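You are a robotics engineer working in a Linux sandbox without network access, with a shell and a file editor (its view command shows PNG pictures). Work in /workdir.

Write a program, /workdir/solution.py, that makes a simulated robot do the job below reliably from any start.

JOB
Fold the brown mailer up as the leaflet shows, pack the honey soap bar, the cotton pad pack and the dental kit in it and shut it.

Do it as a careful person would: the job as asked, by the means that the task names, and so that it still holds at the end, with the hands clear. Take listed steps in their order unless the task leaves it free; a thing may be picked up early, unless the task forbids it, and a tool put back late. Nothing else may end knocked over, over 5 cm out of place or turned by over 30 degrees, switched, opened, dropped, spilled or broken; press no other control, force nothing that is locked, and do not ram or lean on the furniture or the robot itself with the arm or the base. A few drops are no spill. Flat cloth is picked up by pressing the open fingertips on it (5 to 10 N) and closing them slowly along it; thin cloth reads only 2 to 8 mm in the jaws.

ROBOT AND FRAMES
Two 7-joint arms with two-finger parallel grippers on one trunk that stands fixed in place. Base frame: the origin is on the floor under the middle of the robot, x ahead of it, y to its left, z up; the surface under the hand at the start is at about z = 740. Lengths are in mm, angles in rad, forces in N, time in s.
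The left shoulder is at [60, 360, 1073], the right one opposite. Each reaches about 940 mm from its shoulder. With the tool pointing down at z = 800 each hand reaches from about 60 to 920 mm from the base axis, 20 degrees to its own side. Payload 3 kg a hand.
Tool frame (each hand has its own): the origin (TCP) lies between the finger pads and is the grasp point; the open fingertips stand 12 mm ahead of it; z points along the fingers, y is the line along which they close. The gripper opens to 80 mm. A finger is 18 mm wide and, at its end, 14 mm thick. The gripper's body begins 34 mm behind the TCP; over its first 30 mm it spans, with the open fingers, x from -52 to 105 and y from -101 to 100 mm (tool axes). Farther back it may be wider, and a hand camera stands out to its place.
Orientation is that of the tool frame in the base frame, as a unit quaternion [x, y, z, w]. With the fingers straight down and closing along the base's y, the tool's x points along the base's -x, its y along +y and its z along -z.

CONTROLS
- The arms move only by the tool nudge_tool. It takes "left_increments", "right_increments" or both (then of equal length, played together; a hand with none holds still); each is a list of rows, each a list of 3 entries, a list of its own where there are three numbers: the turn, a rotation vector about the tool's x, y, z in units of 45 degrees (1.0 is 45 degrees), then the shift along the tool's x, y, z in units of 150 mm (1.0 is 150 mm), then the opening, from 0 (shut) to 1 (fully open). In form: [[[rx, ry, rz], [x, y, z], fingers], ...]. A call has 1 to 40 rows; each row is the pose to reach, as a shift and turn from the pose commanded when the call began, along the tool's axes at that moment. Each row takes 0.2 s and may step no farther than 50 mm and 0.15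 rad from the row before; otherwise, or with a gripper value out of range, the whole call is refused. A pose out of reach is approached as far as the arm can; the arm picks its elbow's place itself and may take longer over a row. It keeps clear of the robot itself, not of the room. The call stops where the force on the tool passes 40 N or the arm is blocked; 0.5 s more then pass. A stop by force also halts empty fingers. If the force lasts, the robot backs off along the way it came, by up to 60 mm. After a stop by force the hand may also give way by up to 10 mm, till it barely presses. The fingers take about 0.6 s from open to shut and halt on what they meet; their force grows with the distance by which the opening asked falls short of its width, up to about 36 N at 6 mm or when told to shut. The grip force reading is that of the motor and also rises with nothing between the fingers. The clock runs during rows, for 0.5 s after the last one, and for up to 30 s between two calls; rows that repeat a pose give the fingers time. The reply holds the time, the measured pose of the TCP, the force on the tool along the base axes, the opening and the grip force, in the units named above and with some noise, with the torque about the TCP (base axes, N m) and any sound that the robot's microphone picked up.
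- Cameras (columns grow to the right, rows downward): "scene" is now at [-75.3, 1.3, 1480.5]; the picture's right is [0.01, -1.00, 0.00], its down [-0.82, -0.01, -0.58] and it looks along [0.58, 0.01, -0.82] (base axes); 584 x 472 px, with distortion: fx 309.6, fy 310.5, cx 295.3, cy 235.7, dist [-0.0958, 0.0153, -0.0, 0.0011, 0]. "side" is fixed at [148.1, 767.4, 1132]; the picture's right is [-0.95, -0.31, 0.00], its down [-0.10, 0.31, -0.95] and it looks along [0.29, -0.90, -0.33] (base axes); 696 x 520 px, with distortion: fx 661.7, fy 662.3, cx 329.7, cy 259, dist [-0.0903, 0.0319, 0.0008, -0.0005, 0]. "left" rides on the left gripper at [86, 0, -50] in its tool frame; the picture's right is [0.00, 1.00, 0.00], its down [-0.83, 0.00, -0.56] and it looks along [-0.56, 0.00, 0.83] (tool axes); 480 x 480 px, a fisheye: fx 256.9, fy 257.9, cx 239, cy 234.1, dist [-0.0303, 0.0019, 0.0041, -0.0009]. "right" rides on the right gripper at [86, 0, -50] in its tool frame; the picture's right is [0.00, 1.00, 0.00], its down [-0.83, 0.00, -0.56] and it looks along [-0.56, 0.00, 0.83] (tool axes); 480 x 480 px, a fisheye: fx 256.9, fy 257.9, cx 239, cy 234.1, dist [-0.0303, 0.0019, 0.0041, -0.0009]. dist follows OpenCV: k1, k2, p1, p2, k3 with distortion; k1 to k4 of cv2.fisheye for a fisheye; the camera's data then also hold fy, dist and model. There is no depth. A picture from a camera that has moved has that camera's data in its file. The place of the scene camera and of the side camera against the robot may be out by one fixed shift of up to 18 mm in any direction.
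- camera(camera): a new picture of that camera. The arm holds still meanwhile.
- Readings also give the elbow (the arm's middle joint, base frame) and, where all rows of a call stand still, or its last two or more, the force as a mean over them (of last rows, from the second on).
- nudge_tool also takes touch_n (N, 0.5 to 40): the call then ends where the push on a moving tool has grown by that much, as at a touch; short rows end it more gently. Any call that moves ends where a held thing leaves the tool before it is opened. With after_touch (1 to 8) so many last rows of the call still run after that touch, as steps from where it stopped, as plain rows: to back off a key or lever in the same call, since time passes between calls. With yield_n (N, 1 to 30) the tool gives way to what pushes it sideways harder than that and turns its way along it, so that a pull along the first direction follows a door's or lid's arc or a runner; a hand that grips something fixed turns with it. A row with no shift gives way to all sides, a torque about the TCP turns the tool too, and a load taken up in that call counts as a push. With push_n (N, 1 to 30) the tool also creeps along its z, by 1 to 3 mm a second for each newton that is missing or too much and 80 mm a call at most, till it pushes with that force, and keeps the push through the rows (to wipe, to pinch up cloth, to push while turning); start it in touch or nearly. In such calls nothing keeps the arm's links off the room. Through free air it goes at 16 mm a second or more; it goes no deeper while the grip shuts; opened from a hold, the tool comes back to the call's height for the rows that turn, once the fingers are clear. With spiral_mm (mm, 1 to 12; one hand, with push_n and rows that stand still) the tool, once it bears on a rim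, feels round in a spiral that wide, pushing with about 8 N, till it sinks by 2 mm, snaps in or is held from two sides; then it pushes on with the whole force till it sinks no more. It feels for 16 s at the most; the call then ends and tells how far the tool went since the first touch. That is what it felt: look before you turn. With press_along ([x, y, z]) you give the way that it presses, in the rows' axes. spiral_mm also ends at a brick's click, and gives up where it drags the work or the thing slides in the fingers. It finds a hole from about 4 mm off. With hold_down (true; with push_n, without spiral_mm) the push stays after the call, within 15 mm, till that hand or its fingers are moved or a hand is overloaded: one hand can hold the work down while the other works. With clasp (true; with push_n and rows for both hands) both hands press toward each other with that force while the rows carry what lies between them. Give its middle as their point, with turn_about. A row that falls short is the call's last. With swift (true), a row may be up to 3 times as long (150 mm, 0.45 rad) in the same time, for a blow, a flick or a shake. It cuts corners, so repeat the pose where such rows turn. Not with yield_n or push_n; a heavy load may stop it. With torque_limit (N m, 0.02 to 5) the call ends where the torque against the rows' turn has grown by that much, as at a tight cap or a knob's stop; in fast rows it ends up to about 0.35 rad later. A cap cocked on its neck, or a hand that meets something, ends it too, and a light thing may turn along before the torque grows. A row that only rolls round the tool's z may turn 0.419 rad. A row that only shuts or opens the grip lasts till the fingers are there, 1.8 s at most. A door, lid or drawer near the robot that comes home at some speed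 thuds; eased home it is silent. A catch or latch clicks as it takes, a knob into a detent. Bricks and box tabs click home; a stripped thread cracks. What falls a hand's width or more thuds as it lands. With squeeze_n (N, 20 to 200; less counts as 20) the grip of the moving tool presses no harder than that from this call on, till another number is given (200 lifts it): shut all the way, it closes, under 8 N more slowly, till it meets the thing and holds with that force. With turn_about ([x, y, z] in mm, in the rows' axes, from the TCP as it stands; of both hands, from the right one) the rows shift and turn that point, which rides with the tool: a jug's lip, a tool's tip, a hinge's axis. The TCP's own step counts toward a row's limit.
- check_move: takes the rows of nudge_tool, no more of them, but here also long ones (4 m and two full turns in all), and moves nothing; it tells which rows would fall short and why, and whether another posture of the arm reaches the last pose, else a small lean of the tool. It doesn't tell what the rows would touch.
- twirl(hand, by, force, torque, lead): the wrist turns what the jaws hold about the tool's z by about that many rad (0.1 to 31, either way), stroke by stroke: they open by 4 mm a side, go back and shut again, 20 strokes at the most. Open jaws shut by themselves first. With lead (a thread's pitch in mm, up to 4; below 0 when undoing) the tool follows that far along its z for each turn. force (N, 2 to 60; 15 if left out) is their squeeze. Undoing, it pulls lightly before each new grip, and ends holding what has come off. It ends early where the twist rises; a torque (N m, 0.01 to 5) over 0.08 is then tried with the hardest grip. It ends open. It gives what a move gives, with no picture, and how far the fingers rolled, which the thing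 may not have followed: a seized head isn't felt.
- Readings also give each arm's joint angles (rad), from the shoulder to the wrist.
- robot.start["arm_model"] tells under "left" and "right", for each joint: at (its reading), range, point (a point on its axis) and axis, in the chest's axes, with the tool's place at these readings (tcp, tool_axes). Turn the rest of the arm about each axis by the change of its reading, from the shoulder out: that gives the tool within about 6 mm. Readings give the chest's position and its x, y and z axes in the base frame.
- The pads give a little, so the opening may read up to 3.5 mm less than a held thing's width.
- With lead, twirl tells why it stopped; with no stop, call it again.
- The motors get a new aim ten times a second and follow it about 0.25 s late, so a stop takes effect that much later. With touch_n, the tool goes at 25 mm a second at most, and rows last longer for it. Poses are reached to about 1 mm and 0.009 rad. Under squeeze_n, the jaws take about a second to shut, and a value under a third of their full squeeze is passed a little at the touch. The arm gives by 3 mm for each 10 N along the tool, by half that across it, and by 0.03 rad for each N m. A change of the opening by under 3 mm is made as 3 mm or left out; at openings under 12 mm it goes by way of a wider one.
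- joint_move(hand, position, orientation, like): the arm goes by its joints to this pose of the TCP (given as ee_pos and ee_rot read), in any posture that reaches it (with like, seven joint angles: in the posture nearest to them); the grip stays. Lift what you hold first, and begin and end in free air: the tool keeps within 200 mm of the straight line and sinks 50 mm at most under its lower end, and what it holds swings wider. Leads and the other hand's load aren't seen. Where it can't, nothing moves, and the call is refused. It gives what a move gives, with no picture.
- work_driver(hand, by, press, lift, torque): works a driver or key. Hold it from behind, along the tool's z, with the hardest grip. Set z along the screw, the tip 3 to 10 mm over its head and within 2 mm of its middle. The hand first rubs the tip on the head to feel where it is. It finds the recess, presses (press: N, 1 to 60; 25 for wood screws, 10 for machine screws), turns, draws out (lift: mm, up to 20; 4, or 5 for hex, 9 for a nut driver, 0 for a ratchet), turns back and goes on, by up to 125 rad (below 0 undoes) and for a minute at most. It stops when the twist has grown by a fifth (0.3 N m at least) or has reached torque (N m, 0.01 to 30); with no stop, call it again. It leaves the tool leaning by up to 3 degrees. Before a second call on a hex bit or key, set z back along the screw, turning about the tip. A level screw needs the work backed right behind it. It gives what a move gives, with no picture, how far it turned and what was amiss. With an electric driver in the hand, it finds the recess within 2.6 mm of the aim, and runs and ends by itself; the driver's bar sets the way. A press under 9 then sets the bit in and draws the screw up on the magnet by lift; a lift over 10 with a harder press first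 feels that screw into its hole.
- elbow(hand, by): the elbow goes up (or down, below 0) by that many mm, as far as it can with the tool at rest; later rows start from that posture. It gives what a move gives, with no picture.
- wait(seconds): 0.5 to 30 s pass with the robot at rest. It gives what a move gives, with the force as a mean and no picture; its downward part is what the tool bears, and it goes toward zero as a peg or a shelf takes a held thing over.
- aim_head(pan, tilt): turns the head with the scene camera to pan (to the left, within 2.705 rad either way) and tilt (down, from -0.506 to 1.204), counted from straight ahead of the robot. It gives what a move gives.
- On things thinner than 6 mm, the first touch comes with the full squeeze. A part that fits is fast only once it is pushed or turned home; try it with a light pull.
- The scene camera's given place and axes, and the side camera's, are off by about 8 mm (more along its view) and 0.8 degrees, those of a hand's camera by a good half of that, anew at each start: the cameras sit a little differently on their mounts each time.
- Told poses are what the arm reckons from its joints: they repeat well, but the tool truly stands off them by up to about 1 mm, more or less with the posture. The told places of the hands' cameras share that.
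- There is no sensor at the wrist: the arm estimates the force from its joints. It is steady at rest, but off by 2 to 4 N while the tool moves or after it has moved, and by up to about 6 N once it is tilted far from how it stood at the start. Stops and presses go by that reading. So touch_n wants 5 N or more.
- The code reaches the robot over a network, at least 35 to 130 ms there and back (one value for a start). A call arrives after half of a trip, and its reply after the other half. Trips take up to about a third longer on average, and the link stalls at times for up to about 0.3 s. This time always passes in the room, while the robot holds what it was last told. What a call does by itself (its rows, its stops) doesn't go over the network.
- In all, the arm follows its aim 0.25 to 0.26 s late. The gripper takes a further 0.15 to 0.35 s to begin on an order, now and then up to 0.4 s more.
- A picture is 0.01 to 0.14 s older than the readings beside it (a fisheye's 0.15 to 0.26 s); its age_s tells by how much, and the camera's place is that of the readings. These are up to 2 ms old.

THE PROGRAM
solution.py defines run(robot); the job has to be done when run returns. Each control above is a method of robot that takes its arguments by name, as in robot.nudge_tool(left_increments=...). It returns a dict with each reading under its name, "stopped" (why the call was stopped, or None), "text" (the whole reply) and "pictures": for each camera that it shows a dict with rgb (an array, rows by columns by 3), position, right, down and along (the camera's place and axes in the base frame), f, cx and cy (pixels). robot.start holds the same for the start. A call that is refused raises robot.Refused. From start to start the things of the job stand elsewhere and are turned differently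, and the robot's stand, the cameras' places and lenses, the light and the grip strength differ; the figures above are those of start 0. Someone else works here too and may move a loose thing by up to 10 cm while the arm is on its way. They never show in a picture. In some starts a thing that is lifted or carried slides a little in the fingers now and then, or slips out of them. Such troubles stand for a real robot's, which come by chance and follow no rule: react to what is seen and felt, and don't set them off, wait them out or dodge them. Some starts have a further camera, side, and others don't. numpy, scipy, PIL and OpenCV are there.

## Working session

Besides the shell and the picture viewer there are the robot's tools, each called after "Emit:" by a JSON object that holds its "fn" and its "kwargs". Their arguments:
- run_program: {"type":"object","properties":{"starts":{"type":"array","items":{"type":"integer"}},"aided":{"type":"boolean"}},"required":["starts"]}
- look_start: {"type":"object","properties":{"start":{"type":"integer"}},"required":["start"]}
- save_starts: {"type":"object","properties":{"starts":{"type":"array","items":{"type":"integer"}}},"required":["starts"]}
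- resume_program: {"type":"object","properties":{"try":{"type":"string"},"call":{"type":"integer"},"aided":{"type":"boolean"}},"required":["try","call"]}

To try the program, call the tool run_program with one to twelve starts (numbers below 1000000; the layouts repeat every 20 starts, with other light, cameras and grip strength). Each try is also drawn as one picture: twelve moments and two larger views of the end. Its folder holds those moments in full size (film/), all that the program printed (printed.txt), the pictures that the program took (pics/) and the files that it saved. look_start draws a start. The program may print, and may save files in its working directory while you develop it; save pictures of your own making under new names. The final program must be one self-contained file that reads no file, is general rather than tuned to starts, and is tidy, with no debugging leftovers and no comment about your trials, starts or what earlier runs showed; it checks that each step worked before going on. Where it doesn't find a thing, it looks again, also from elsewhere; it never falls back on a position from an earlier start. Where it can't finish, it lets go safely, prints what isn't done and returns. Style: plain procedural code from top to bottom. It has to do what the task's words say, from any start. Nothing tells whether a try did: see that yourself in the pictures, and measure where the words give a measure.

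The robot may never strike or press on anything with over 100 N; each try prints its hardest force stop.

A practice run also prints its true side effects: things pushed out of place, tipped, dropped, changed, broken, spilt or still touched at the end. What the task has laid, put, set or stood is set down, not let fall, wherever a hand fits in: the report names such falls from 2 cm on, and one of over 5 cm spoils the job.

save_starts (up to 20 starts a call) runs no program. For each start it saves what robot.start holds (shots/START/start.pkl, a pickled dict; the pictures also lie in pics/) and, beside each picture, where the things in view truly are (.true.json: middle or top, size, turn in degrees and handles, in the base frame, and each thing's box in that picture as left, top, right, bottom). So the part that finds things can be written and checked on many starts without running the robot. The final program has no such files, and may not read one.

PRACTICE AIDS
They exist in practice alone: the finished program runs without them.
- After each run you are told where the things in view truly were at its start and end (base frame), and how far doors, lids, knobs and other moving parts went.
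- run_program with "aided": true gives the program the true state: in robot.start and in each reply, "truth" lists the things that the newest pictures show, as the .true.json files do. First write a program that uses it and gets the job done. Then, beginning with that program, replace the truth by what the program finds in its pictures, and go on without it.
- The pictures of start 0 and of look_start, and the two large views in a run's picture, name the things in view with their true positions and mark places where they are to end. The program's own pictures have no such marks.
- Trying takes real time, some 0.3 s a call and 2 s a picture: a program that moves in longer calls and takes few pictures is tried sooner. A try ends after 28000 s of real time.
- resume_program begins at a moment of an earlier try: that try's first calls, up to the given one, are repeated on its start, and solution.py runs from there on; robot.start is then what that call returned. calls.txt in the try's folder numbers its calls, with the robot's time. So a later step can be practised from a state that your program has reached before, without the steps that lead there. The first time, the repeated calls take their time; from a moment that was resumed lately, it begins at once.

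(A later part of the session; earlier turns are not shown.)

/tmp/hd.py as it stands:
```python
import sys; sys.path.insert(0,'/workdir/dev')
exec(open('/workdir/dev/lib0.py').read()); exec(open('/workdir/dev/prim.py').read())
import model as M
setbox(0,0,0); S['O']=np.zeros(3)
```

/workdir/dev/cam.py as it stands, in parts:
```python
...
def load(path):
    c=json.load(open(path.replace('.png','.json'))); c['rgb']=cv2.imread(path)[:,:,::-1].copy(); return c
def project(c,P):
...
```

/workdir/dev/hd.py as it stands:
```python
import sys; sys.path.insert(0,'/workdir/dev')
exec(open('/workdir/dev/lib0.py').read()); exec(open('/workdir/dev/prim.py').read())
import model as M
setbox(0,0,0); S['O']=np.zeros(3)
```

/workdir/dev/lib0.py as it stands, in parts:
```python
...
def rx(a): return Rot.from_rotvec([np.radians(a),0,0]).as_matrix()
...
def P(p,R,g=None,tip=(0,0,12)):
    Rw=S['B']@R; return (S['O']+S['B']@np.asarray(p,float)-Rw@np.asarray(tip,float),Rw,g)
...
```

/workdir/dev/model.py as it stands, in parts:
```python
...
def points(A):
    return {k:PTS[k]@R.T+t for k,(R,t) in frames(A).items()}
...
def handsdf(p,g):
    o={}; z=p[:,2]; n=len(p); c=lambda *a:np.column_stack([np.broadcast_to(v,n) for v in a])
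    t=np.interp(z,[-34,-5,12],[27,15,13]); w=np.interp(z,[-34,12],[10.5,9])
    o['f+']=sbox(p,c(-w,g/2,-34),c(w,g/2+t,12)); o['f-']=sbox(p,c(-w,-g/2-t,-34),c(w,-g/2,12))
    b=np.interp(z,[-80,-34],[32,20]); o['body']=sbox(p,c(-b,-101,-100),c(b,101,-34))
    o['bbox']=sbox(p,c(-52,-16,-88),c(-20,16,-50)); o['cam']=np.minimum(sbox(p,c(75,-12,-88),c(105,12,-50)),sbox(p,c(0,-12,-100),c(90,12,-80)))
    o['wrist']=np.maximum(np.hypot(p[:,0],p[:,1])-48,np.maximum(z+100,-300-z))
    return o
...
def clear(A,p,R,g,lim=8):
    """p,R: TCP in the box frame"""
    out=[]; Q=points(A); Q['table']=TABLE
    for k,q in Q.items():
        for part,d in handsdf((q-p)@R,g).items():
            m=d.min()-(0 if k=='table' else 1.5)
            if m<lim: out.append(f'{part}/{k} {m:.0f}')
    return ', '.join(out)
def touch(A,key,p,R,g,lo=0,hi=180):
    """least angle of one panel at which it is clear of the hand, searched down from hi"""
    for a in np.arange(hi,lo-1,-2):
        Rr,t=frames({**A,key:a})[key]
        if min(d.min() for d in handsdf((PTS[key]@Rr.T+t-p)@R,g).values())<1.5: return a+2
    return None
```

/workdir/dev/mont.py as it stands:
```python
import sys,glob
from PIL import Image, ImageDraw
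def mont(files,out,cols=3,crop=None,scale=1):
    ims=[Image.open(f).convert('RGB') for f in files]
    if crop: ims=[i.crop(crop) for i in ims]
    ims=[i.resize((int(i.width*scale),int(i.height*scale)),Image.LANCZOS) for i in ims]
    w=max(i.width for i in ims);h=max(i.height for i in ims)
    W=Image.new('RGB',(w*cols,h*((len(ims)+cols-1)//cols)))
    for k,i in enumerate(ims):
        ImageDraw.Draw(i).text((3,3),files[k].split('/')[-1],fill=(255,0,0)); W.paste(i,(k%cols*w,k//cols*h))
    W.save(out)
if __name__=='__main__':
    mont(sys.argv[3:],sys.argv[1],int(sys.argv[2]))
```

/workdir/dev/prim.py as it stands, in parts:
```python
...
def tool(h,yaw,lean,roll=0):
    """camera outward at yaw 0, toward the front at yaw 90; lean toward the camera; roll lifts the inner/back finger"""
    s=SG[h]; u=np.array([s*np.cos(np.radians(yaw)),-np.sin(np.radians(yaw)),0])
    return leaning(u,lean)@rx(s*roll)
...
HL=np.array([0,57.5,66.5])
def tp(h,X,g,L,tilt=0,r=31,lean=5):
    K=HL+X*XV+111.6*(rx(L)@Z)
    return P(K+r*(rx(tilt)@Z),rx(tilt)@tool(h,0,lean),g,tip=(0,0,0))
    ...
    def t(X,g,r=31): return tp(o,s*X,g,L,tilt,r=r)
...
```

```bash
cd /workdir
for r in 042 043 044 045 047 051 052 053 055 056; do echo "#### $r"; sed -n '/^def main/,$p' runs/${r}_start18/solution.py | cut -c1-220; done; grep -E "^(pre|lift|pry|hold2|over|rest)" runs/042_start18/log.txt | cut -c1-170 | head
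```

```text
#### 042
def main(robot):
    S['grip']['left']=0; truebox(); sh('start')
    grab('left',78); backwall(); park('right'); down('left'); pic('scene'); truebox()
    ears('right',ang('back wall')); park('right'); letgo('left',78); park('left'); pic('scene'); truebox()
    grab('right',78); down('right'); truebox()
    ears('left',ang('back wall')); park('left'); letgo('right',78); park('right'); pic('scene'); truebox(); print('MARK')
    pic('side')
#### 043
def main(robot):
    S['grip']['left']=0; truebox(); S['cmd']['left']=pinch('left',90,0)[:2]; sh('start')
    backwall(); park('right'); down('left'); pic('scene'); truebox()
    ears('right',ang('back wall')); park('right'); letgo('left',80); park('left'); pic('scene'); truebox()
    grab('right',80); down('right'); truebox()
    ears('left',ang('back wall')); park('left'); letgo('right',80); park('right'); pic('scene'); truebox(); print('MARK')
    pic('side')
#### 044
def main(robot):
    S['grip']['left']=0; truebox(); S['cmd']['left']=pinch('left',90,0)[:2]; sh('start')
    backwall(); park('right'); down('left'); pic('scene'); truebox()
    ears('right',ang('back wall')); park('right'); letgo('left',80); park('left'); pic('scene'); truebox()
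    grab('right',80); down('right'); truebox()
    ears('left',ang('back wall')); park('left'); letgo('right',80); park('right'); pic('scene'); truebox(); print('MARK')
    pic('side')
#### 045
def main(robot):
    truebox(); sh('start')
    K=dict(X=60,out=-10)
    grab('right',80,**K); crease('right',**K); letgo('right',80,**K); park('right'); pic('scene'); truebox()
    grab('left',80); down('left'); pic('side')
    truebox(); rollwall('right',20); pic('side'); pic('right')
#### 047
def main(robot):
    truebox(); sh('start')
    K=dict(X=70,out=15)
    grab('right',80,**K); go(right=[pinch('right',91,0,d=(0,0,-3),**K)]*3); truebox()
    vhold('left'); pic('side')
    letgo('right',80,**K); sh('held'); truebox()
    rollwall2('right'); sh('both')
#### 051
def main(robot):
    truebox(); sh('start'); h='right'; H=[h]; Y=-8; X=inbox(h)[0]; S['grip'][h]=0
    def at(z,g): return P([X,Y,z],tool(h,90,0),g)
    def sh2(t):
        truth(); print(t,inbox(h)[2].round(1),force(h),[TR['brown mailer '+n]['now'] for n in ('front wall','back wall','right outer wall','right wall top','right inner wall')])
    go(right=[at(24,20)]*4); sh2('open')
    for z in (21,19,17,15,13,11):
        go(right=[at(z,20)]*3,step=2); sh2(f'z{z}')
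        go(right=[at(z,20)]*5); sh2(f'  still')
    go(right=[at(20,20)]*3,step=3); sh2('less')
    go(right=[at(26,20)]*3,step=3); sh2('up')
    go(right=[at(26,40)]*3,step=3); sh2('up')
    go(right=at(100,40)); park('right'); pic('scene'); truebox()
    K=dict(X=60,out=-10)
    grab('left',88,**K); crease('left',**K); letgo('left',88,**K); park('left'); pic('scene'); truebox(); print('MARK')
    grab('right',88,X=60,out=20); go(right=[pinch('right',89,0,d=(0,0,-6),X=60,out=20)]*3); truebox()
    rollwall2('left'); sh('both')
#### 052
def main(robot):
    truebox(); sh('start'); h='right'; H=[h]; Y=-8; X=inbox(h)[0]
    def at(z,g): return P([X,Y,z],tool(h,90,0),g)
    go(right=[at(27,20)]+[at(27,44)]*3,step=3); sh('up',H)
    go(right=at(100,40)); park('right'); pic('scene'); truebox()
    K=dict(X=60,out=-10)
    grab('left',88,**K); crease('left',**K); letgo('left',88,**K); park('left'); pic('scene'); truebox(); print('MARK')
    grab('right',88,X=60,out=20); go(right=[pinch('right',89,0,d=(0,0,-6),X=60,out=20)]*3); truebox()
    rollwall2('left'); sh('both')
    def release(): letgo('right',88,X=60,out=20); park('right')
    lock('left',release=release); park('left'); pic('scene'); pic('side')
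#### 053
def main(robot):
    truebox(); sh('start'); h='left'; H=[h]; Y=-8
    def at(z,g,roll=0): return P([-95,Y,z],tool(h,90,0,roll),g)
    S['cmd'][h]=at(25,0)[:2]; S['grip'][h]=0
    def st(t): 
        truth(); print(t,inbox(h),force(h),S['last'][h+'_gripper_width'],S['last'][h+'_grip_force'],[TR['brown mailer '+k]['now'] for k in ('left outer wall','left wall top','left inner wall')],TR['brown mailer']['tilt']
    for i in range(4):
        w=S['last'][h+'_gripper_width']
        if w<12: break
        go(left=[at(25,w+5)]*3); st('open')
        go(left=[at(25,0)]*5); st('shut')
    if S['last'][h+'_gripper_width']>12:
        for r in (4,8,12):
            go(left=[at(25,0,r)]*3); st(f'roll{r}')
        go(left=[at(25,0,0)]*3); st('roll0')
    click(h,Y); park('left'); pic('scene'); pic('side')
#### 055
def main(robot):
    truebox(); sh('start')
    grab('left',88,X=60,out=20); drag('left',-55,-60,0,X=60,out=20); go(left=[pinch('left',89,0,d=(0,0,-5),X=60,out=20)]*3); truebox()
    lidback(); letgo('left',88,X=60,out=20); park('right'); park('left'); pic('scene'); truebox(); print('MARK')
    pack(); park('left'); pic('scene'); pic('side')
#### 056
def main(robot):
    truebox()
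    grab('left',88,X=60,out=20); drag('left',-55,-60,0,X=60,out=20); go(left=[pinch('left',89,0,d=(0,0,-5),X=60,out=20)]*3); truebox()
    lidback(); letgo('left',88,X=60,out=20); park('right'); park('left'); pic('scene'); truebox(); print('MARK')
    pack(); park('left'); pic('scene'); truebox()
    L,T=ang('lid'),ang('tuck flap'); print(L,T)
    wing2('right',L,L+T); park('right'); go(left=P([-300,0,260],tool('left',0,20))); truebox()
    wing2('left',L,L+T); park('left'); park('right'); pic('scene'); truebox(); print('MARK')
    L,T=ang('lid'),ang('tuck flap'); print(L,T)
    presstuck(L,T); swing(); enter()
hold2 |r [ 65.1 108.2   7.2] e[-0.4  1.1  6.8] 0.1d F[-0.3 -4.2 17.2] w0 q[ 0.4 -0.1  1.1 -3.1] F=90 B=0 L=0 lfe=0 rbe=0 lo=0 lt=-0 li=-0 ro=0 rt=-0 rw=0 M[506, -161, 742
```

```bash
cd /workdir; s(){ sed -E 's/ e\[[^]]*\] [0-9.]+d//; s/ M\[/ M[/; s/ +/ /g' | cut -c1-$1; }; echo; grep -E "^(pre|lift|pry|hold2|over|rest)" runs/033_start18/log.txt | sed -E 's/ (lfe|rfe|lbe|rbe|lo|ro|lt|rt|li|ri|lw|rw)=-?[0-9]+//g' | cut -c1-150 | head -7; echo 044; cat runs/044_start18/log.txt | sed -E 's/ (lo|ro|lt|rt|li|ri|lw|rw)=-?[0-9]+//g; s/\|[lr] \[[^]]*\]//' | s 150; echo 052; cat runs/052_start18/log.txt | sed -E 's/ (lfe|rfe|lbe|rbe|lw|rw|L|T)=-?[0-9]+//g' | s 170
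```

```text
hold2 |r [ 0.3 26.8  7.2] e[-0.7  1.8  6.9] 0.3d F[ 1.2 -1.8 17.3] w71 F=-0 B=0 L=-0 M[505, -161, 741] y-86 t0
pre |l [   2.4 -130.6    2. ] e[ 0.4 -3.6  1.3] 0.2d F[ 2.9 -4.5 -0.5] w0 F=-0 B=0 L=-0 M[505, -161, 741] y-86 t0
lift |l [   2.4 -128.8   13.1] e[ 0.4 -3.  -0.5] 0.5d F[ 3.5 -2.2 -2.3] w0 F=9 B=0 L=-0 M[506, -160, 742] y-86 t0
pry |l [   2.3 -104.9   52.3] e[ 0.3 -3.9  1.1] 0.5d F[ 1.5 -3.5  0.8] w0 F=50 B=0 L=-0 M[507, -160, 741] y-86 t0
over |l [  1.2 -30.6  44. ] e[ 1.2 -0.6  4.5] 0.2d F[2.2 0.9 3.5] w0 |r [ 0.  28.6  6.9] e[-1.   3.5  6.6] 0.5d F[ 0.9  2.5 15.8] w71 F=128 B=0 L=-0 M
rest |l [-150.3 -130.8  170.7] e[-0.4 -0.8  0.7] 0.5d F[ 3.2  1.2 -3. ] w0 F=69 B=0 L=-0 M[507, -160, 741] y-86 t0
hold2 |l [-48.3 102.1   4.4] e[1.2 0.4 8.2] 0.4d F[-3.4 -0.9 15.5] w0 F=89 B=0 L=0 M[507, -161, 742] y-86 t0
044
start F[-0.1 -0.1 2.7] w3 q[ 0.5 -0.5 0.1 -0.4] |r [ 81.8 107.3 80.1] e[0. 0. 0.] 0.0d F[ 1.3 -1.1 -0.6] w0 q[ 0.4 -0.2 1.3 -2.9] F=90 B=-0 L=0 lfe=0 
drag F[ 2.7 3.5 -0.1] w3 q[ 0.5 -0.5 0. -0.3] F=90 B=-0 L=0 T=0 lfe=0 lbe=0 rbe=0 M[457, -165, 742] y-85 t0
NOTE stopped in row 14 (right hand): the force on the tool changed by as much as was asked; the commanded pose now lies on the row's line, as far alon
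hold2 F[ 0.2 -4.6 17.7] w0 q[ 0.4 -0. 1. -3.1] F=89 B=0 L=0 lfe=0 rbe=0 M[456, -165, 742] y-85 t0
108 F[ 0. -0.9 5.2] w3 q[ 0.8 -0.3 0.5 -0.6] F=-13 B=104 L=1 lfe=0 rfe=0 rbe=0 M[531, -157, 797] y-86 t104
130 F[2. 2.6 5.2] w3 q[ 0.8 -0.3 0.5 -0.7] F=-36 B=128 L=0 lfe=0 lbe=0 M[551, -157, 787] y-85 t128
top F[-2.1 2.4 7.9] w3 q[ 0.8 -0.3 0.8 -0.8] F=-36 B=137 L=2 lfe=0 lbe=-0 M[558, -156, 781] y-85 t139
back F[1.1 0.9 0.6] w3 q[ 0.4 -0.5 0. -0.3] F=89 B=66 L=0 lfe=0 rfe=0 lbe=0 M[458, -164, 742] y-85 t0
F118 F[ 0.5 -0.1 0.3] w3 q[ 0.9 -0.3 0.6 -0.6] F=117 B=63 L=0 lfe=0 rfe=0 lbe=0 M[456, -165, 742] y-85 t0
F90 F[1.5 1.2 1.3] w3 q[ 0.5 -0.5 0. -0.3] F=90 B=63 L=0 lfe=0 rfe=0 lbe=0 M[456, -165, 741] y-85 t0
drag F[ 1.4 -0. 0.6] w3 q[ 0.5 -0.5 0.1 -0.4] F=90 B=66 lfe=0 lbe=0 rbe=0 M[506, -161, 742] y-85 t0
 pic scene F=90 B=66 L=-1 lfe=0 rfe=0 lbe=0 M[506, -161, 742] y-85 t0
fe F[ 0.7 0.6 -0.4] w79 q[ 0.1 -0.2 0.2 0.2] F=90 B=66 lfe=0 rfe=163 lbe=0 rbe=0 M[508, -160, 742] y-84 t0
behind F[ 1. -0.8 -0.8] w80 q[ 0.6 0.5 0.6 -2.2] F=90 lfe=0 rfe=95 lbe=0 rbe=0 M[508, -160, 741] y-84 t0
be1 F[4.9 2.6 0.9] w80 q[ 0.7 0.6 0.5 -2.3] F=90 lfe=0 rfe=95 lbe=0 rbe=21 M[506, -161, 742] y-85 t1
rest F[ 0.7 -1. 0.7] w80 q[ 0.3 0.6 -0.2 -0.7] F=90 B=79 lfe=0 lbe=0 rbe=9 M[506, -161, 741] y-85 t0
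be2 F[ 2.6 -1.2 0.9] w79 q[ 0.1 0.8 -0.2 -0.6] F=90 B=68 lfe=0 rfe=95 rbe=140 M[512, -154, 742] y-80 t0
rest F[ 0.7 -1.3 0.5] w80 q[-0.3 0.3 0.2 -0.4] F=90 B=66 lfe=0 lbe=0 rbe=84 M[508, -159, 741] y-84 t0
letgo F[-0.3 2.7 -2.6] w56 q[ 0.4 -0.5 0.1 -0.2] F=69 B=67 L=-0 lfe=0 rfe=95 lbe=0 rbe=84 M[506, -159, 741] y-85 t0
 pic scene lfe=0 rfe=95 M[506, -159, 741] y-85 t0
at F[ 1.8 -1.9 0.9] w55 q[-0.5 1.6 0.4 -2.8] F=69 B=67 L=-0 lfe=0 rfe=95 rbe=84 M[506, -159, 741] y-85 t0
grab F[ 2.2 -1.2 2.3] w3 q[-0.6 1.3 0.6 -2.5] F=90 B=67 L=-0 lfe=0 rfe=95 rbe=84 M[507, -162, 741] y-85 t0
fe F[ 1.8 1.7 -1.2] w80 q[ 0.5 -0.6 0.6 1.3] F=90 B=67 lfe=165 rfe=95 lbe=0 rbe=84 M[509, -163, 741] y-86 t0
behind F[ 0.5 0.2 -1.5] w80 q[ 0.8 -0.8 0.1 -0.5] F=90 lfe=97 rfe=95 lbe=0 rbe=84 M[509, -163, 741] y-86 t0
be1 F[ 0.5 1.3 -3. ] w80 q[ 0.7 -0.8 -0. -0.4] F=90 lfe=97 rfe=95 lbe=37 rbe=84 M[508, -163, 742] y-85 t1
rest F[ 0.3 1. -0.9] w80 q[-0.2 -0.8 0.1 1.5] F=90 rfe=95 lbe=19 rbe=84 M[508, -163, 741] y-85 t0
be2 F[ 0.2 0.3 -2. ] w80 q[-0.1 -0.7 0.3 1.4] F=89 lfe=96 rfe=95 lbe=142 rbe=84 M[515, -168, 741] y-90 t0
rest F[ 1.5 2.3 -3. ] w80 q[ 0.1 -0.4 0.4 1. ] F=89 B=72 rfe=95 rbe=84 M[510, -165, 741] y-86 t0
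letgo F[ 0.4 -1.1 -0.3] w56 q[-0.6 1.1 0.3 -2.4] F=69 B=72 L=-0 lfe=96 rfe=95 lbe=84 rbe=84 M[507, -165, 741] y-85 t0
 pic scene lfe=96 rfe=95 M[507, -165, 741] y-85 t0
MARK
 pic side lfe=96 rfe=95 M[507, -165, 741] y-85 t0
052
start |l [-300.1 -20.2 150.2] F[ 2.2 0.5 -1.7] w51 q[ 0.3 -0. 0.6 0.3] |r [94.6 -7.1 22.8] e[0. 0. 0.] 0.0d F[ 0.4 -4.8 12. ] w20 q[-0.7 0.9 0.4 -0.5] F=87 B=88 li=-0 ro=
up |r [95.4 -8.2 22.8] F[-0.1 -1.2 -0.3] w44 q[-0.7 0.9 0.4 -0.5] F=87 B=88 li=-0 ro=90 rt=82 ri=98 M[510, -165, 741] y-85 t0
 pic scene lo=0 lt=-0 li=-0 ro=90 rt=82 M[510, -165, 741] y-85 t0
at |l [-61.5 -59. 36.2] F[ 0.1 1.6 -1.5] w57 q[ 0.4 -0.5 0.8 -0.2] F=87 B=88 lo=0 lt=-0 li=-0 ri=98 M[510, -165, 741] y-85 t0
grab |l [-61.3 -57.5 36.2] F[ 0.4 1.7 -0.3] w3 q[ 0.4 -0.5 0.8 -0.3] F=90 B=88 lo=0 lt=-0 li=-0 ri=98 M[510, -165, 742] y-85 t0
roll |l [-109.2 -57.7 51.7] F[1.8 1.3 3.1] w3 q[ 0.8 -0.7 -0.4 -0.7] F=90 B=87 lo=58 lt=1 li=0 ri=98 M[506, -117, 825] y-85 t58
down |l [-61.5 -58. 36.8] F[0.2 2.2 2.9] w3 q[ 0.4 -0.5 0.8 -0.3] F=90 B=88 lo=30 lt=1 li=0 ri=98 M[510, -164, 742] y-85 t0
letgo |l [-62. -61.8 115.3] F[ 0.9 1.1 -0.3] w56 q[ 0.4 -0.4 0.9 -0.3] F=90 B=88 lo=30 lt=1 li=0 rt=82 M[508, -165, 741] y-85 t0
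 pic scene lo=30 lt=1 li=0 ro=90 rt=82 ri=98 M[508, -165, 741] y-85 t0
MARK
at |r [ 56.1 -59.1 31.7] F[ 1.7 -0.5 1.1] w55 q[-2.3 0.3 0.1 -1.8] F=90 B=88 ro=90 rt=82 ri=98 M[508, -165, 741] y-85 t0
grab |r [ 56.9 -57.8 32. ] F[ 0.8 -0.5 -0.3] w3 q[-2.4 0.4 0.2 -1.9] F=90 B=88 ro=90 rt=82 ri=98 M[508, -165, 742] y-85 t0
up50 |l [-235.3 -8.4 73.6] F[ 0.1 2.2 -1.3] w80 q[0.2 0.6 0.3 0.1] F=90 B=88 lo=46 lt=3 li=3 ro=90 rt=82 ri=98 M[508, -165, 742] y-85 t0
up70 |l [-195.5 -8.6 94.2] F[-1.9 0.7 1.9] w80 q[0.2 0.5 0.3 0.3] F=89 lo=60 lt=9 li=8 ro=90 rt=82 ri=98 M[508, -166, 741] y-85 t0
up88 |l [-154.6 -8.5 95.2] F[ 0.4 2.4 -0.4] w80 q[0.1 0.4 0.3 0.4] F=89 lo=84 lt=6 li=6 ro=90 rt=82 ri=98 M[508, -166, 741] y-85 t0
80,102 |l [-131.5 -8.2 88.8] F[-3.1 2.3 -0.1] w79 q[0.1 0.4 0.3 0.5] F=89 lo=90 lt=18 li=12 ro=90 rt=82 ri=98 M[508, -166, 742] y-85 t0
66,95 |l [-118.2 -8.3 81.6] F[-2. 3. -1.5] w79 q[0.1 0.4 0.3 0.5] F=89 lo=90 lt=39 li=12 ro=90 rt=82 ri=98 M[508, -166, 742] y-85 t0
56,84 |l [-106.9 -8.6 71.2] F[-1.7 2.3 -1.1] w80 q[0.1 0.4 0.3 0.5] F=89 lo=90 lt=59 li=11 ro=90 rt=82 ri=98 M[509, -166, 742] y-85 t0
 pic side F=89 lo=90 lt=59 li=11 ro=90 rt=82 ri=98 M[509, -166, 742] y-85 t0
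56,70 |l [-106.9 -8.8 58. ] F[2. 1.2 3.2] w80 q[0.1 0.4 0.3 0.5] F=89 lo=88 lt=84 li=11 ro=90 rt=82 ri=98 M[508, -166, 741] y-85 t0
56,55 |l [-106.8 -8.6 43.2] F[2.4 1.3 3.8] w80 q[0.2 0.4 0.3 0.5] F=89 lo=88 lt=99 li=23 ro=90 rt=82 ri=98 M[508, -166, 741] y-85 t0
56,40 |l [-106.4 -8.9 27.5] F[0.9 0.6 2.7] w80 q[0.2 0.4 0.2 0.5] F=89 lo=89 lt=98 li=45 ro=90 rt=82 ri=98 M[508, -166, 741] y-85 t0
56,30 |l [-106.4 -8.9 17.7] F[1.1 0.1 1.1] w80 q[0.2 0.4 0.2 0.4] F=89 lo=89 lt=98 li=52 ro=90 rt=82 ri=98 M[508, -166, 741] y-85 t0
 pic side F=89 lo=89 lt=98 li=52 ro=90 rt=82 ri=98 M[508, -166, 741] y-85 t0
both |l [-106.4 -8.9 17.7] F[1.1 0.1 1.1] w80 q[0.2 0.4 0.2 0.4] |r [ 57. -57.6 31.2] e[1.1 0.6 1. ] 0.2d F[ 1. 0.3 10.6] w3 q[-2.4 0.3 0.1 -1.9] F=89 lo=89 lt=98 li=52 r
round |l [-93. -10. 22.4] F[ 4.3 -3.4 2.4] w30 q[0.1 0.4 0.2 0.5] F=89 lo=89 lt=98 li=64 ro=90 rt=82 ri=98 M[508, -163, 741] y-85 t0
letgo |r [ 56.9 -61.1 110.7] F[ 1.8 -0.7 -0.3] w56 q[-1.9 0.6 0.4 -2. ] F=88 B=88 lo=89 lt=98 li=62 ro=90 rt=82 ri=98 M[508, -159, 741] y-85 t0
released |l [-95.2 -7.8 22.6] F[1.8 0.1 4.1] w29 q[0.1 0.4 0.2 0.5] F=88 B=88 lo=89 lt=98 li=62 ri=98 M[508, -159, 741] y-85 t0
upright |l [-92.4 -8.6 25.2] F[ 1.5 0.8 -1.2] w24 q[-0.1 0.2 0.5 0.8] F=88 B=88 lo=89 lt=98 li=64 ri=98 M[509, -160, 742] y-85 t0
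shut |l [-93.9 -8. 26.1] F[0.9 1.8 0.8] w20 q[-0.1 0.2 0.5 0.7] F=88 B=88 lo=90 lt=86 li=79 ri=98 M[509, -160, 742] y-85 t1
Traceback (most recent call last):
 File "solution.py", line 95, in run
 try: main(robot)
 ~~~~^^^^^^^
 File "solution.py", line 296, in main
 lock('left',release=release); park('left'); pic('scene'); pic('side')
 ~~~~^^^^^^^^^^^^^^^^^^^^^^^^
 File "solution.py", line 276, in lock
 click(h,Y)
 ~~~~~^^^^^
 File "solution.py", line 281, in click
 if S['last'][h+'_gripper_width']>12: raise Stop('wall not closed')
 ^^^^^^^^^^^^^^^^^^^^^^^^^^^^^
<run_path>.Stop: wall not closed

end |l [-93.9 -8. 26.1] F[0.9 1.8 0.8] w20 q[-0.1 0.2 0.5 0.7] |r [330.5 -40.1 216.3] e[ 0.5 -0.1 -3.7] 0.3d F[ 0.4 -1.9 -0.9] w50 q[-1.9 0.4 0.8 -1.2] F=88 B=88 lo=90 lt
```

```bash
cd /workdir; python3 dev/mont.py /tmp/m.png 3 shots/0/pics/000_right.png shots/12/pics/000_right.png shots/5/pics/000_left.png; python3 -c "
import json; d=json.load(open('shots/0/pics/000_scene.true.json')); print(d[0]); print(d[1]); print([x for x in d if 'wall' in x['name']][0])"
```

```text
Traceback (most recent call last):
  File "<string>", line 2, in <module>
    import json; d=json.load(open('shots/0/pics/000_scene.true.json')); print(d[0]); print(d[1]); print([x for x in d if 'wall' in x['name']][0])
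                                                                              ~^^^
KeyError: 0
```

View /tmp/m.png

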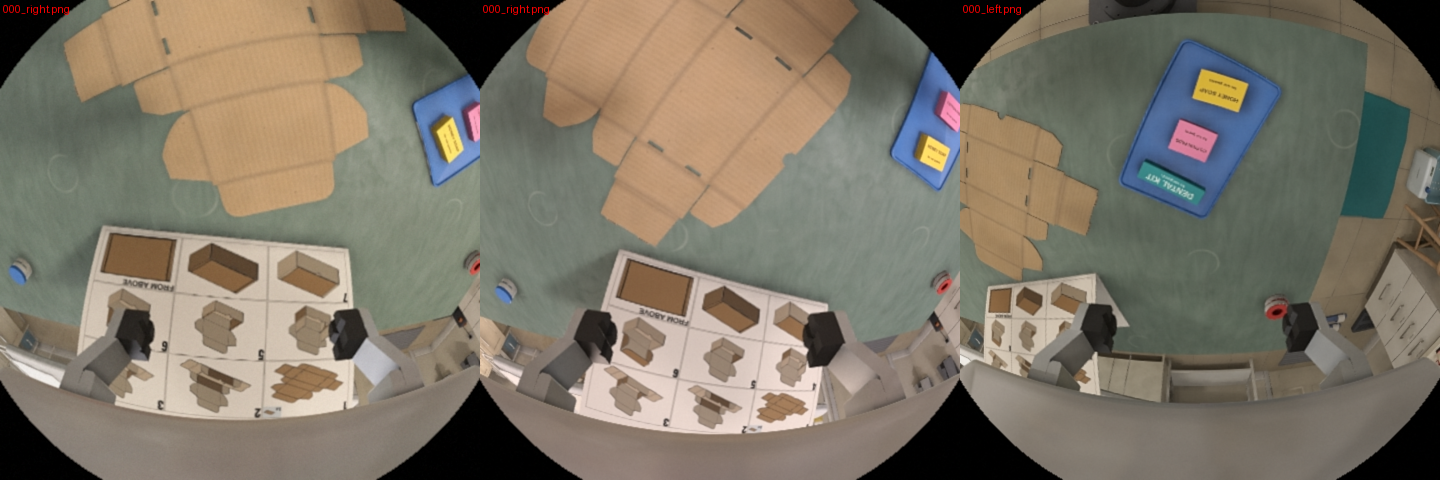

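```bash
cd /workdir; for r in 048 050; do echo "#### $r"; sed -n '/^def main/,$p' runs/${r}_start18/solution.py | cut -c1-220; done; cat runs/047_start18/log.txt | sed -E 's/ (lfe|rfe|lbe|rbe|lw|rw|L|T|lo|lt|li)=-?[0-9]+//g; s/ q\[[^]]*\]//g; s/ +/ /g' | cut -c1-150 | head -12;  cat runs/050_start18/log.txt | sed -E 's/ (lfe|rfe|lbe|rbe|lw|rw|L|T|lo|lt|li)=-?[0-9]+//g; s/ q\[[^]]*\]//g; s/ +/ /g' | cut -c1-150 | head -8; python3 -c "
import json; d=json.load(open('shots/0/pics/000_scene.true.json')); print(d.keys()); k=[k for k in d if isinstance(d[k],list)][0]; print(d[k][0]); print([x for x in d[k] if 'wall' in x['name']][0]); print([x for x in d[k] if 'soap' in x['name']][0])"
```

```text
#### 048
def main(robot):
    truebox(); sh('start')
    S['cmd']['left']=rel('left',[0,0,-4])[:2]; S['grip']['left']=0; S['grip']['right']=80
    def release():
        go(left=[rel('left',[0,0,4],g) for g in (15,30,40,40,40)]); go(left=[rel('left',[0,0,15]),rel('left',[-60,0,75]),P([-300,-20,150],tool('left',70,0),50)])
    lock('right',release=release); pic('side'); pic('right')
    go(right=rel('right',[0,0,90])); park('right'); sh('out'); pic('scene'); pic('side')
#### 050
def main(robot):
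    truebox(); sh('start')
    click('right'); park('right'); pic('scene'); truebox()
    K=dict(X=60,out=-10)
    grab('left',88,**K); crease('left',**K); letgo('left',88,**K); park('left'); pic('scene'); truebox(); print('MARK')
    grab('right',88,X=60,out=20); go(right=[pinch('right',89,0,d=(0,0,-6),X=60,out=20)]*3); truebox()
    rollwall2('left'); sh('both')
    def release(): letgo('right',88,X=60,out=20); park('right')
    lock('left',release=release); park('left'); pic('scene'); pic('side')
start |l [-334.8 -41.2 220.8] e[0. 0. 0.] 0.0d F[ 3.2 1.6 -0.7] w50 |r [328. -41.3 220.3] e[0. 0. 0.] 0.0d F[-0.3 0. -0.6] w50 ro=30 rt=0 ri=0 M[508, 
at |r [ 66.2 -62.5 36. ] e[-0.7 1. 0.6] 0.2d F[ 0.4 -1.9 0.8] w56 F=69 B=72 ro=30 rt=0 ri=0 M[508, -167, 741] y-85 t0
grab |r [ 66.3 -56.5 36.6] e[-0.6 1. 0.7] 0.3d F[ 1.4 -1.2 0.5] w3 F=89 B=71 ro=29 rt=0 ri=0 M[510, -168, 742] y-85 t0
above |l [-97.7 22.1 26.6] e[ 0.4 -1.2 -0.3] 0.4d F[ 1. 1.6 -0.5] w39 F=91 B=71 ro=29 rt=0 M[509, -168, 741] y-85 t0
on |l [-97.3 22. 20.1] e[ 0.7 -1.4 2.7] 0.6d F[0.5 0.3 4.5] w39 F=91 B=71 ro=29 rt=0 M[509, -168, 741] y-85 t0
v80 |l [-97.1 8.5 14. ] e[ 1. -1.6 1.6] 0.6d F[0.7 2.2 2.3] w39 F=91 B=84 ro=29 rt=0 M[509, -168, 741] y-85 t0
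v86 |l [-97.8 2.4 9.7] e[ 0.2 -1.5 0.8] 0.6d F[1.8 1.2 1.9] w39 F=91 B=90 ro=29 rt=0 M[509, -168, 741] y-85 t0
v91 |l [-97.8 -0.4 8.3] e[0.2 0.6 2.8] 0.2d F[1.1 4.6 5.6] w39 F=91 B=90 ro=26 rt=0 M[509, -168, 741] y-85 t0
pinched |l [-96.8 -0.4 8.5] e[ 1.1 -0.5 3.8] 0.5d F[3.1 2.5 6. ] w3 F=91 B=90 ro=26 rt=0 M[509, -168, 741] y-85 t0
 pic side F=91 B=90 ro=26 rt=0 M[509, -168, 741] y-85 t0
letgo |r [ 66.6 -76.3 113.3] e[-0.4 0.9 0.1] 0.2d F[ 0.6 -0.8 0.3] w56 F=88 B=89 ro=26 M[509, -168, 742] y-85 t0
held |l [-96.3 -0.7 9. ] e[ 1.6 -0.6 4.3] 0.5d F[3.7 1.9 7.7] w3 |r [ 66.6 -76.3 113.3] e[-0.4 0.9 0.1] 0.2d F[ 0.6 -0.8 0.3] w56 F=88 B=89 ro=26 M[50
start |l [-304.2 -20.7 150.2] e[0. 0. 0.] 0.0d F[ 2.4 0.6 -1.6] w51 |r [89.3 -8.2 23.7] e[0. 0. 0.] 0.0d F[ 0.3 -1.7 -1.2] w23 F=84 B=84 ro=89 rt=91 r
palm |r [91.9 -7.8 21.8] e[-1. 0.2 2.8] 0.3d F[-1.8 -2.3 7. ] w23 F=84 B=84 ro=89 rt=91 ri=73 M[510, -171, 741] y-85 t0
14 |r [94.3 -7.7 22. ] e[-0.6 0.2 3. ] 0.5d F[-0.9 -2.2 7.7] w22 F=84 B=84 ro=89 rt=90 ri=74 M[510, -173, 742] y-85 t0
shut |r [94.7 -7.5 22.1] e[-0.2 0.4 3.1] 0.7d F[ 0.1 -1.8 7.7] w22 F=84 B=84 ro=89 rt=90 ri=75 M[511, -173, 741] y-85 t0
press |r [94.8 -7.5 22.1] e[-0.1 0.4 7.1] 0.7d F[ 1.8 -2.8 16.6] w22 F=84 B=84 ro=89 rt=89 ri=75 M[511, -173, 741] y-85 t0
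open |r [94.3 -7.4 22.4] e[-0.6 0.5 7.4] 0.8d F[ 0.9 -0.9 3.2] w31 F=84 B=84 ro=89 rt=87 ri=69 M[511, -176, 741] y-85 t0
press |r [94.6 -7.4 22. ] e[-0.4 0.5 8. ] 0.4d F[ 0. -3.4 22.7] w31 F=84 B=84 ro=89 rt=90 ri=67 M[511, -176, 741] y-85 t0
up |r [94.9 -8.7 27.3] e[-0.1 -0.7 -0.7] 0.3d F[ 0.7 -0.6 1.4] w30 F=84 B=84 ro=89 rt=88 ri=67 M[510, -178, 744] y-85 t1
dict_keys(['time_s', 'things'])
{'name': 'brown mailer', 'centre': [403.0, -194.0, 741.0], 'size': [196.0, 115.0, 3.0], 'yaw': -76.0, 'tilt': 0, 'foot_top_z': [740.0, 743.0], 'box': [334, 226, 413, 272]}
{'name': 'brown mailer back wall', 'centre': [491.0, -172.0, 741.0], 'moves': 'turns', 'axis': [0.25, -0.97, 0.0], 'pivot': [459.0, -180.0, 741.0], 'now': -0.0, 'shut_open': [90.0, 0.0], 'box': [329, 210, 395, 239]}
{'name': 'honey soap bar', 'centre': [544.0, 147.0, 753.0], 'size': [66.0, 44.0, 18.0], 'yaw': 45.0, 'tilt': 0, 'foot_top_z': [744.0, 762.0], 'box': [246, 195, 271, 218]}
```

```bash
cd /workdir; cat > /tmp/col.py <<'E'
import sys; sys.path.insert(0,'dev'); from cam import *
import pickle,json
np.set_printoptions(precision=2,suppress=True,linewidth=200)
def things(i,c):
    d=json.load(open(f'shots/{i}/pics/000_{c}.true.json')); return {t['name']:t for k in d if isinstance(d[k],list) for t in d[k] if isinstance(t,dict)}
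for i in range(20):
    s=pickle.load(open(f'shots/{i}/start.pkl','rb')); T=things(i,'scene'); row=f'{i:2d} '
    c=s['pictures']['scene']; im=c['rgb'].astype(float)
    def col(b,r=2):
        u,v=int((b[0]+b[2])/2),int((b[1]+b[3])/2); p=np.median(im[v-r:v+r+1,u-r:u+r+1].reshape(-1,3),0); return p
    k=[k for k in T['brown mailer'] if 'box' in k][0]
    m=T['brown mailer']['centre']; uv=project(c,[[m[0]+100,m[1]-330,740]])[0]
    ps=[col([*uv,*uv],8)]+[col(T[n][k],4) for n in ('brown mailer','honey soap bar','cotton pad pack','dental kit')]
    print(row,*[f'{p[1]:3.0f} {np.log(p[0]/p[1]):5.2f} {np.log(p[2]/p[1]):5.2f} |' for p in ps])
E
python3 /tmp/col.py
```

```text
 0  159 -0.09 -0.09 | 218  0.16 -0.28 | 255  0.00 -0.58 | 222  0.14  0.13 | 252 -0.31  0.01 |
 1  131 -0.07 -0.11 | 153  0.20 -0.28 | 152  0.20 -1.09 | 114  0.54  0.20 | 125 -0.55 -0.02 |
 2  152 -0.05 -0.08 | 148  0.21 -0.29 | 195  0.17 -0.93 | 148  0.48  0.21 | 173 -0.54  0.01 |
 3  138 -0.08 -0.14 | 149  0.21 -0.32 | 206  0.11 -0.85 | 119  0.55  0.18 | 136 -0.64 -0.04 |
 4  144 -0.10 -0.12 | 143  0.16 -0.31 | 195  0.13 -1.00 | 125  0.50  0.20 | 120 -0.63 -0.02 |
 5  115 -0.06 -0.13 | 130  0.21 -0.35 | 173  0.20 -1.03 | 121  0.54  0.18 | 126 -0.60  0.02 |
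 6  127 -0.04 -0.10 | 158  0.23 -0.28 | 213  0.16 -0.84 | 160  0.45  0.18 | 171 -0.55  0.06 |
 7  139 -0.12 -0.05 | 159  0.15 -0.22 | 227  0.08 -0.70 | 143  0.47  0.24 | 162 -0.57  0.05 |
 8  131 -0.02 -0.15 | 145  0.22 -0.34 | 159  0.23 -1.14 | 136  0.48  0.15 | 145 -0.52 -0.03 |
 9  149 -0.11 -0.08 | 174  0.17 -0.25 | 204  0.17 -0.83 | 159  0.45  0.22 | 135 -0.63  0.04 |
10  139 -0.07 -0.17 | 164  0.18 -0.34 | 204  0.13 -1.00 | 156  0.44  0.14 | 173 -0.53 -0.04 |
11  148 -0.05 -0.11 | 151  0.19 -0.30 | 191  0.17 -1.03 | 149  0.49  0.18 | 172 -0.51 -0.01 |
12  174 -0.22  0.02 | 208  0.04 -0.14 | 255  0.00 -0.57 | 203  0.23  0.23 | 242 -0.54  0.05 |
13  108 -0.07 -0.14 | 145  0.23 -0.34 | 139  0.24 -1.22 | 135  0.53  0.15 | 150 -0.54 -0.01 |
14  112 -0.12 -0.11 | 138  0.16 -0.31 | 163  0.15 -1.03 | 136  0.42  0.17 | 153 -0.65  0.01 |
15  125 -0.07 -0.08 | 152  0.20 -0.30 | 158  0.23 -1.13 | 133  0.53  0.20 | 163 -0.57  0.04 |
16  156 -0.04 -0.13 | 148  0.21 -0.33 | 206  0.12 -0.83 | 142  0.46  0.14 | 152 -0.64 -0.03 |
17  171 -0.09 -0.09 | 164  0.16 -0.31 | 225  0.08 -0.77 | 165  0.40  0.15 | 173 -0.58 -0.01 |
18  166 -0.01 -0.12 | 163  0.21 -0.29 | 202  0.17 -0.85 | 146  0.51  0.19 | 153 -0.55  0.04 |
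19  126 -0.07 -0.13 | 156  0.19 -0.32 | 228  0.11 -0.81 | 156  0.47  0.15 | 147 -0.60 -0.03 |
```

```bash
cd /workdir; cat > /tmp/w.py <<'E'
exec(open('/workdir/dev/hd.py').read())
def handpts(p,R,g):
    o=[]
    def box(lo,hi):
        G=np.stack(np.meshgrid(*[np.linspace(a,b,max(2,int((b-a)/4))) for a,b in zip(lo,hi)]),-1).reshape(-1,3); return G
    o=[box((-10,g/2,-34),(10,g/2+16,12)),box((-10,-g/2-16,-34),(10,-g/2,12)),box((-19,-101,-50),(19,101,-34)),box((-32,-101,-100),(32,101,-60)),box((-52,-16,-88),(-20,16,-50)),box((75,-12,-88),(105,12,-42))]
    return np.vstack(o)@R.T+p
def hh(a,b): return min(d.min() for d in M.handsdf((handpts(*a)-b[0])@b[1],b[2]).values())
base={'F':90,'B':90,'lfe':90,'rfe':90,'lbe':90,'rbe':90,'lo':90,'ro':90,'lt':82,'rt':82,'li':97,'ri':97}
L=-41;h='right';s=1
def at(X,Y,psi,z,g=80,lean=78): return P(HL+rx(L)@(np.array([s*X,Y+0,z])-HL),rx(L)@tool(h,psi,lean),g,tip=(0,-s*g/2,12))
for z,hx,tilt in ((127,52,-4),(130,52,-4)):
  print(z)
  H=tp('left',hx,3,L,tilt)
  for k in ((200,85,0),(127,80,0),(125,58,0),(120,40,0),(107,24,0),(89,14,3),(68,13,6),(55,24,6),(51,31,6),(50,34,6),(49,37,6)):
    w=at(*k,z); A={**base,'L':L,'T':tilt-L}
    a=M.touch(A,'rw',*w,0,172) ; 
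    # least wing angle clear of the hand above 
    angs=[b for b in range(0,173,1) if min(d.min() for d in M.handsdf((M.points({**A,'rw':b})['rw']-w[0])@w[1],80).values())<1.5] if k[0]<130 else []
    b=max(angs)+1 if angs else 0
    print(k,b,'hh %.0f'%hh(w,H),M.clear({**A,'rw':b+6},*w,lim=7),'|',M.clear({**A,'rw':b},*H,lim=5).replace('f+/T','').replace('f-/T',''),'minz %.0f'%handpts(*w)[:,2].min())
E
time python3 /tmp/w.py
```

```text
127
(200, 85, 0) 0 hh 134  |  -0,  0, body/T 3 minz 42
(127, 80, 0) 0 hh 79  |  -0,  0, body/T 3 minz 45
(125, 58, 0) 2 hh 68 f-/rw 4 |  -0,  0, body/T 3 minz 59
(120, 40, 0) 32 hh 60 f-/rw 4 |  -0,  0, body/T 3 minz 71
(107, 24, 0) 64 hh 49 f-/rw 4 |  -0,  0, body/T 3 minz 82
(89, 14, 3) 92 hh 37 f-/rw 4 |  -0,  0, body/T 3 minz 91
(68, 13, 6) 124 hh 31 f-/rw 4 |  -0,  0, body/T 3 minz 95
(55, 24, 6) 150 hh 24 f-/rw 4 |  -0,  0, body/T 3 minz 87
(51, 31, 6) 162 hh 20 f-/L 6, body/L 6, f-/rw 4, body/rw 6 |  -0,  0, body/T 3 minz 83
(50, 34, 6) 167 hh 20 f-/L 2, body/L 5, f-/rw 2, body/rw 5 |  -0,  0, body/T 3 minz 81
(49, 37, 6) 173 hh 19 f-/L -1, body/L 4, f-/rw -1, body/rw 4 |  -0,  0, body/T 3 minz 79
130
(200, 85, 0) 0 hh 132  |  -0,  0, body/T 3 minz 44
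(127, 80, 0) 0 hh 77  |  -0,  0, body/T 3 minz 47
(125, 58, 0) 2 hh 67 f-/rw 4 |  -0,  0, body/T 3 minz 62
(120, 40, 0) 32 hh 58 f-/rw 4 |  -0,  0, body/T 3 minz 74
(107, 24, 0) 64 hh 47 f-/rw 4 |  -0,  0, body/T 3 minz 84
(89, 14, 3) 92 hh 34 f-/rw 4 |  -0,  0, body/T 3 minz 93
(68, 13, 6) 124 hh 28 f-/rw 4 |  -0,  0, body/T 3 minz 97
(55, 24, 6) 150 hh 22 f-/rw 4 |  -0,  0, body/T 3 minz 90
(51, 31, 6) 162 hh 18 f-/L 6, body/L 6, f-/rw 4, body/rw 6 |  -0,  0, body/T 3 minz 85
(50, 34, 6) 167 hh 17 f-/L 2, body/L 5, f-/rw 2, body/rw 5 |  -0,  0, body/T 3 minz 83
(49, 37, 6) 173 hh 16 f-/L -1, body/L 4, f-/rw -1, body/rw 4 |  -0,  0, body/T 3 minz 81
real	0m6.527s
user	0m6.425s
sys	0m0.192s
```

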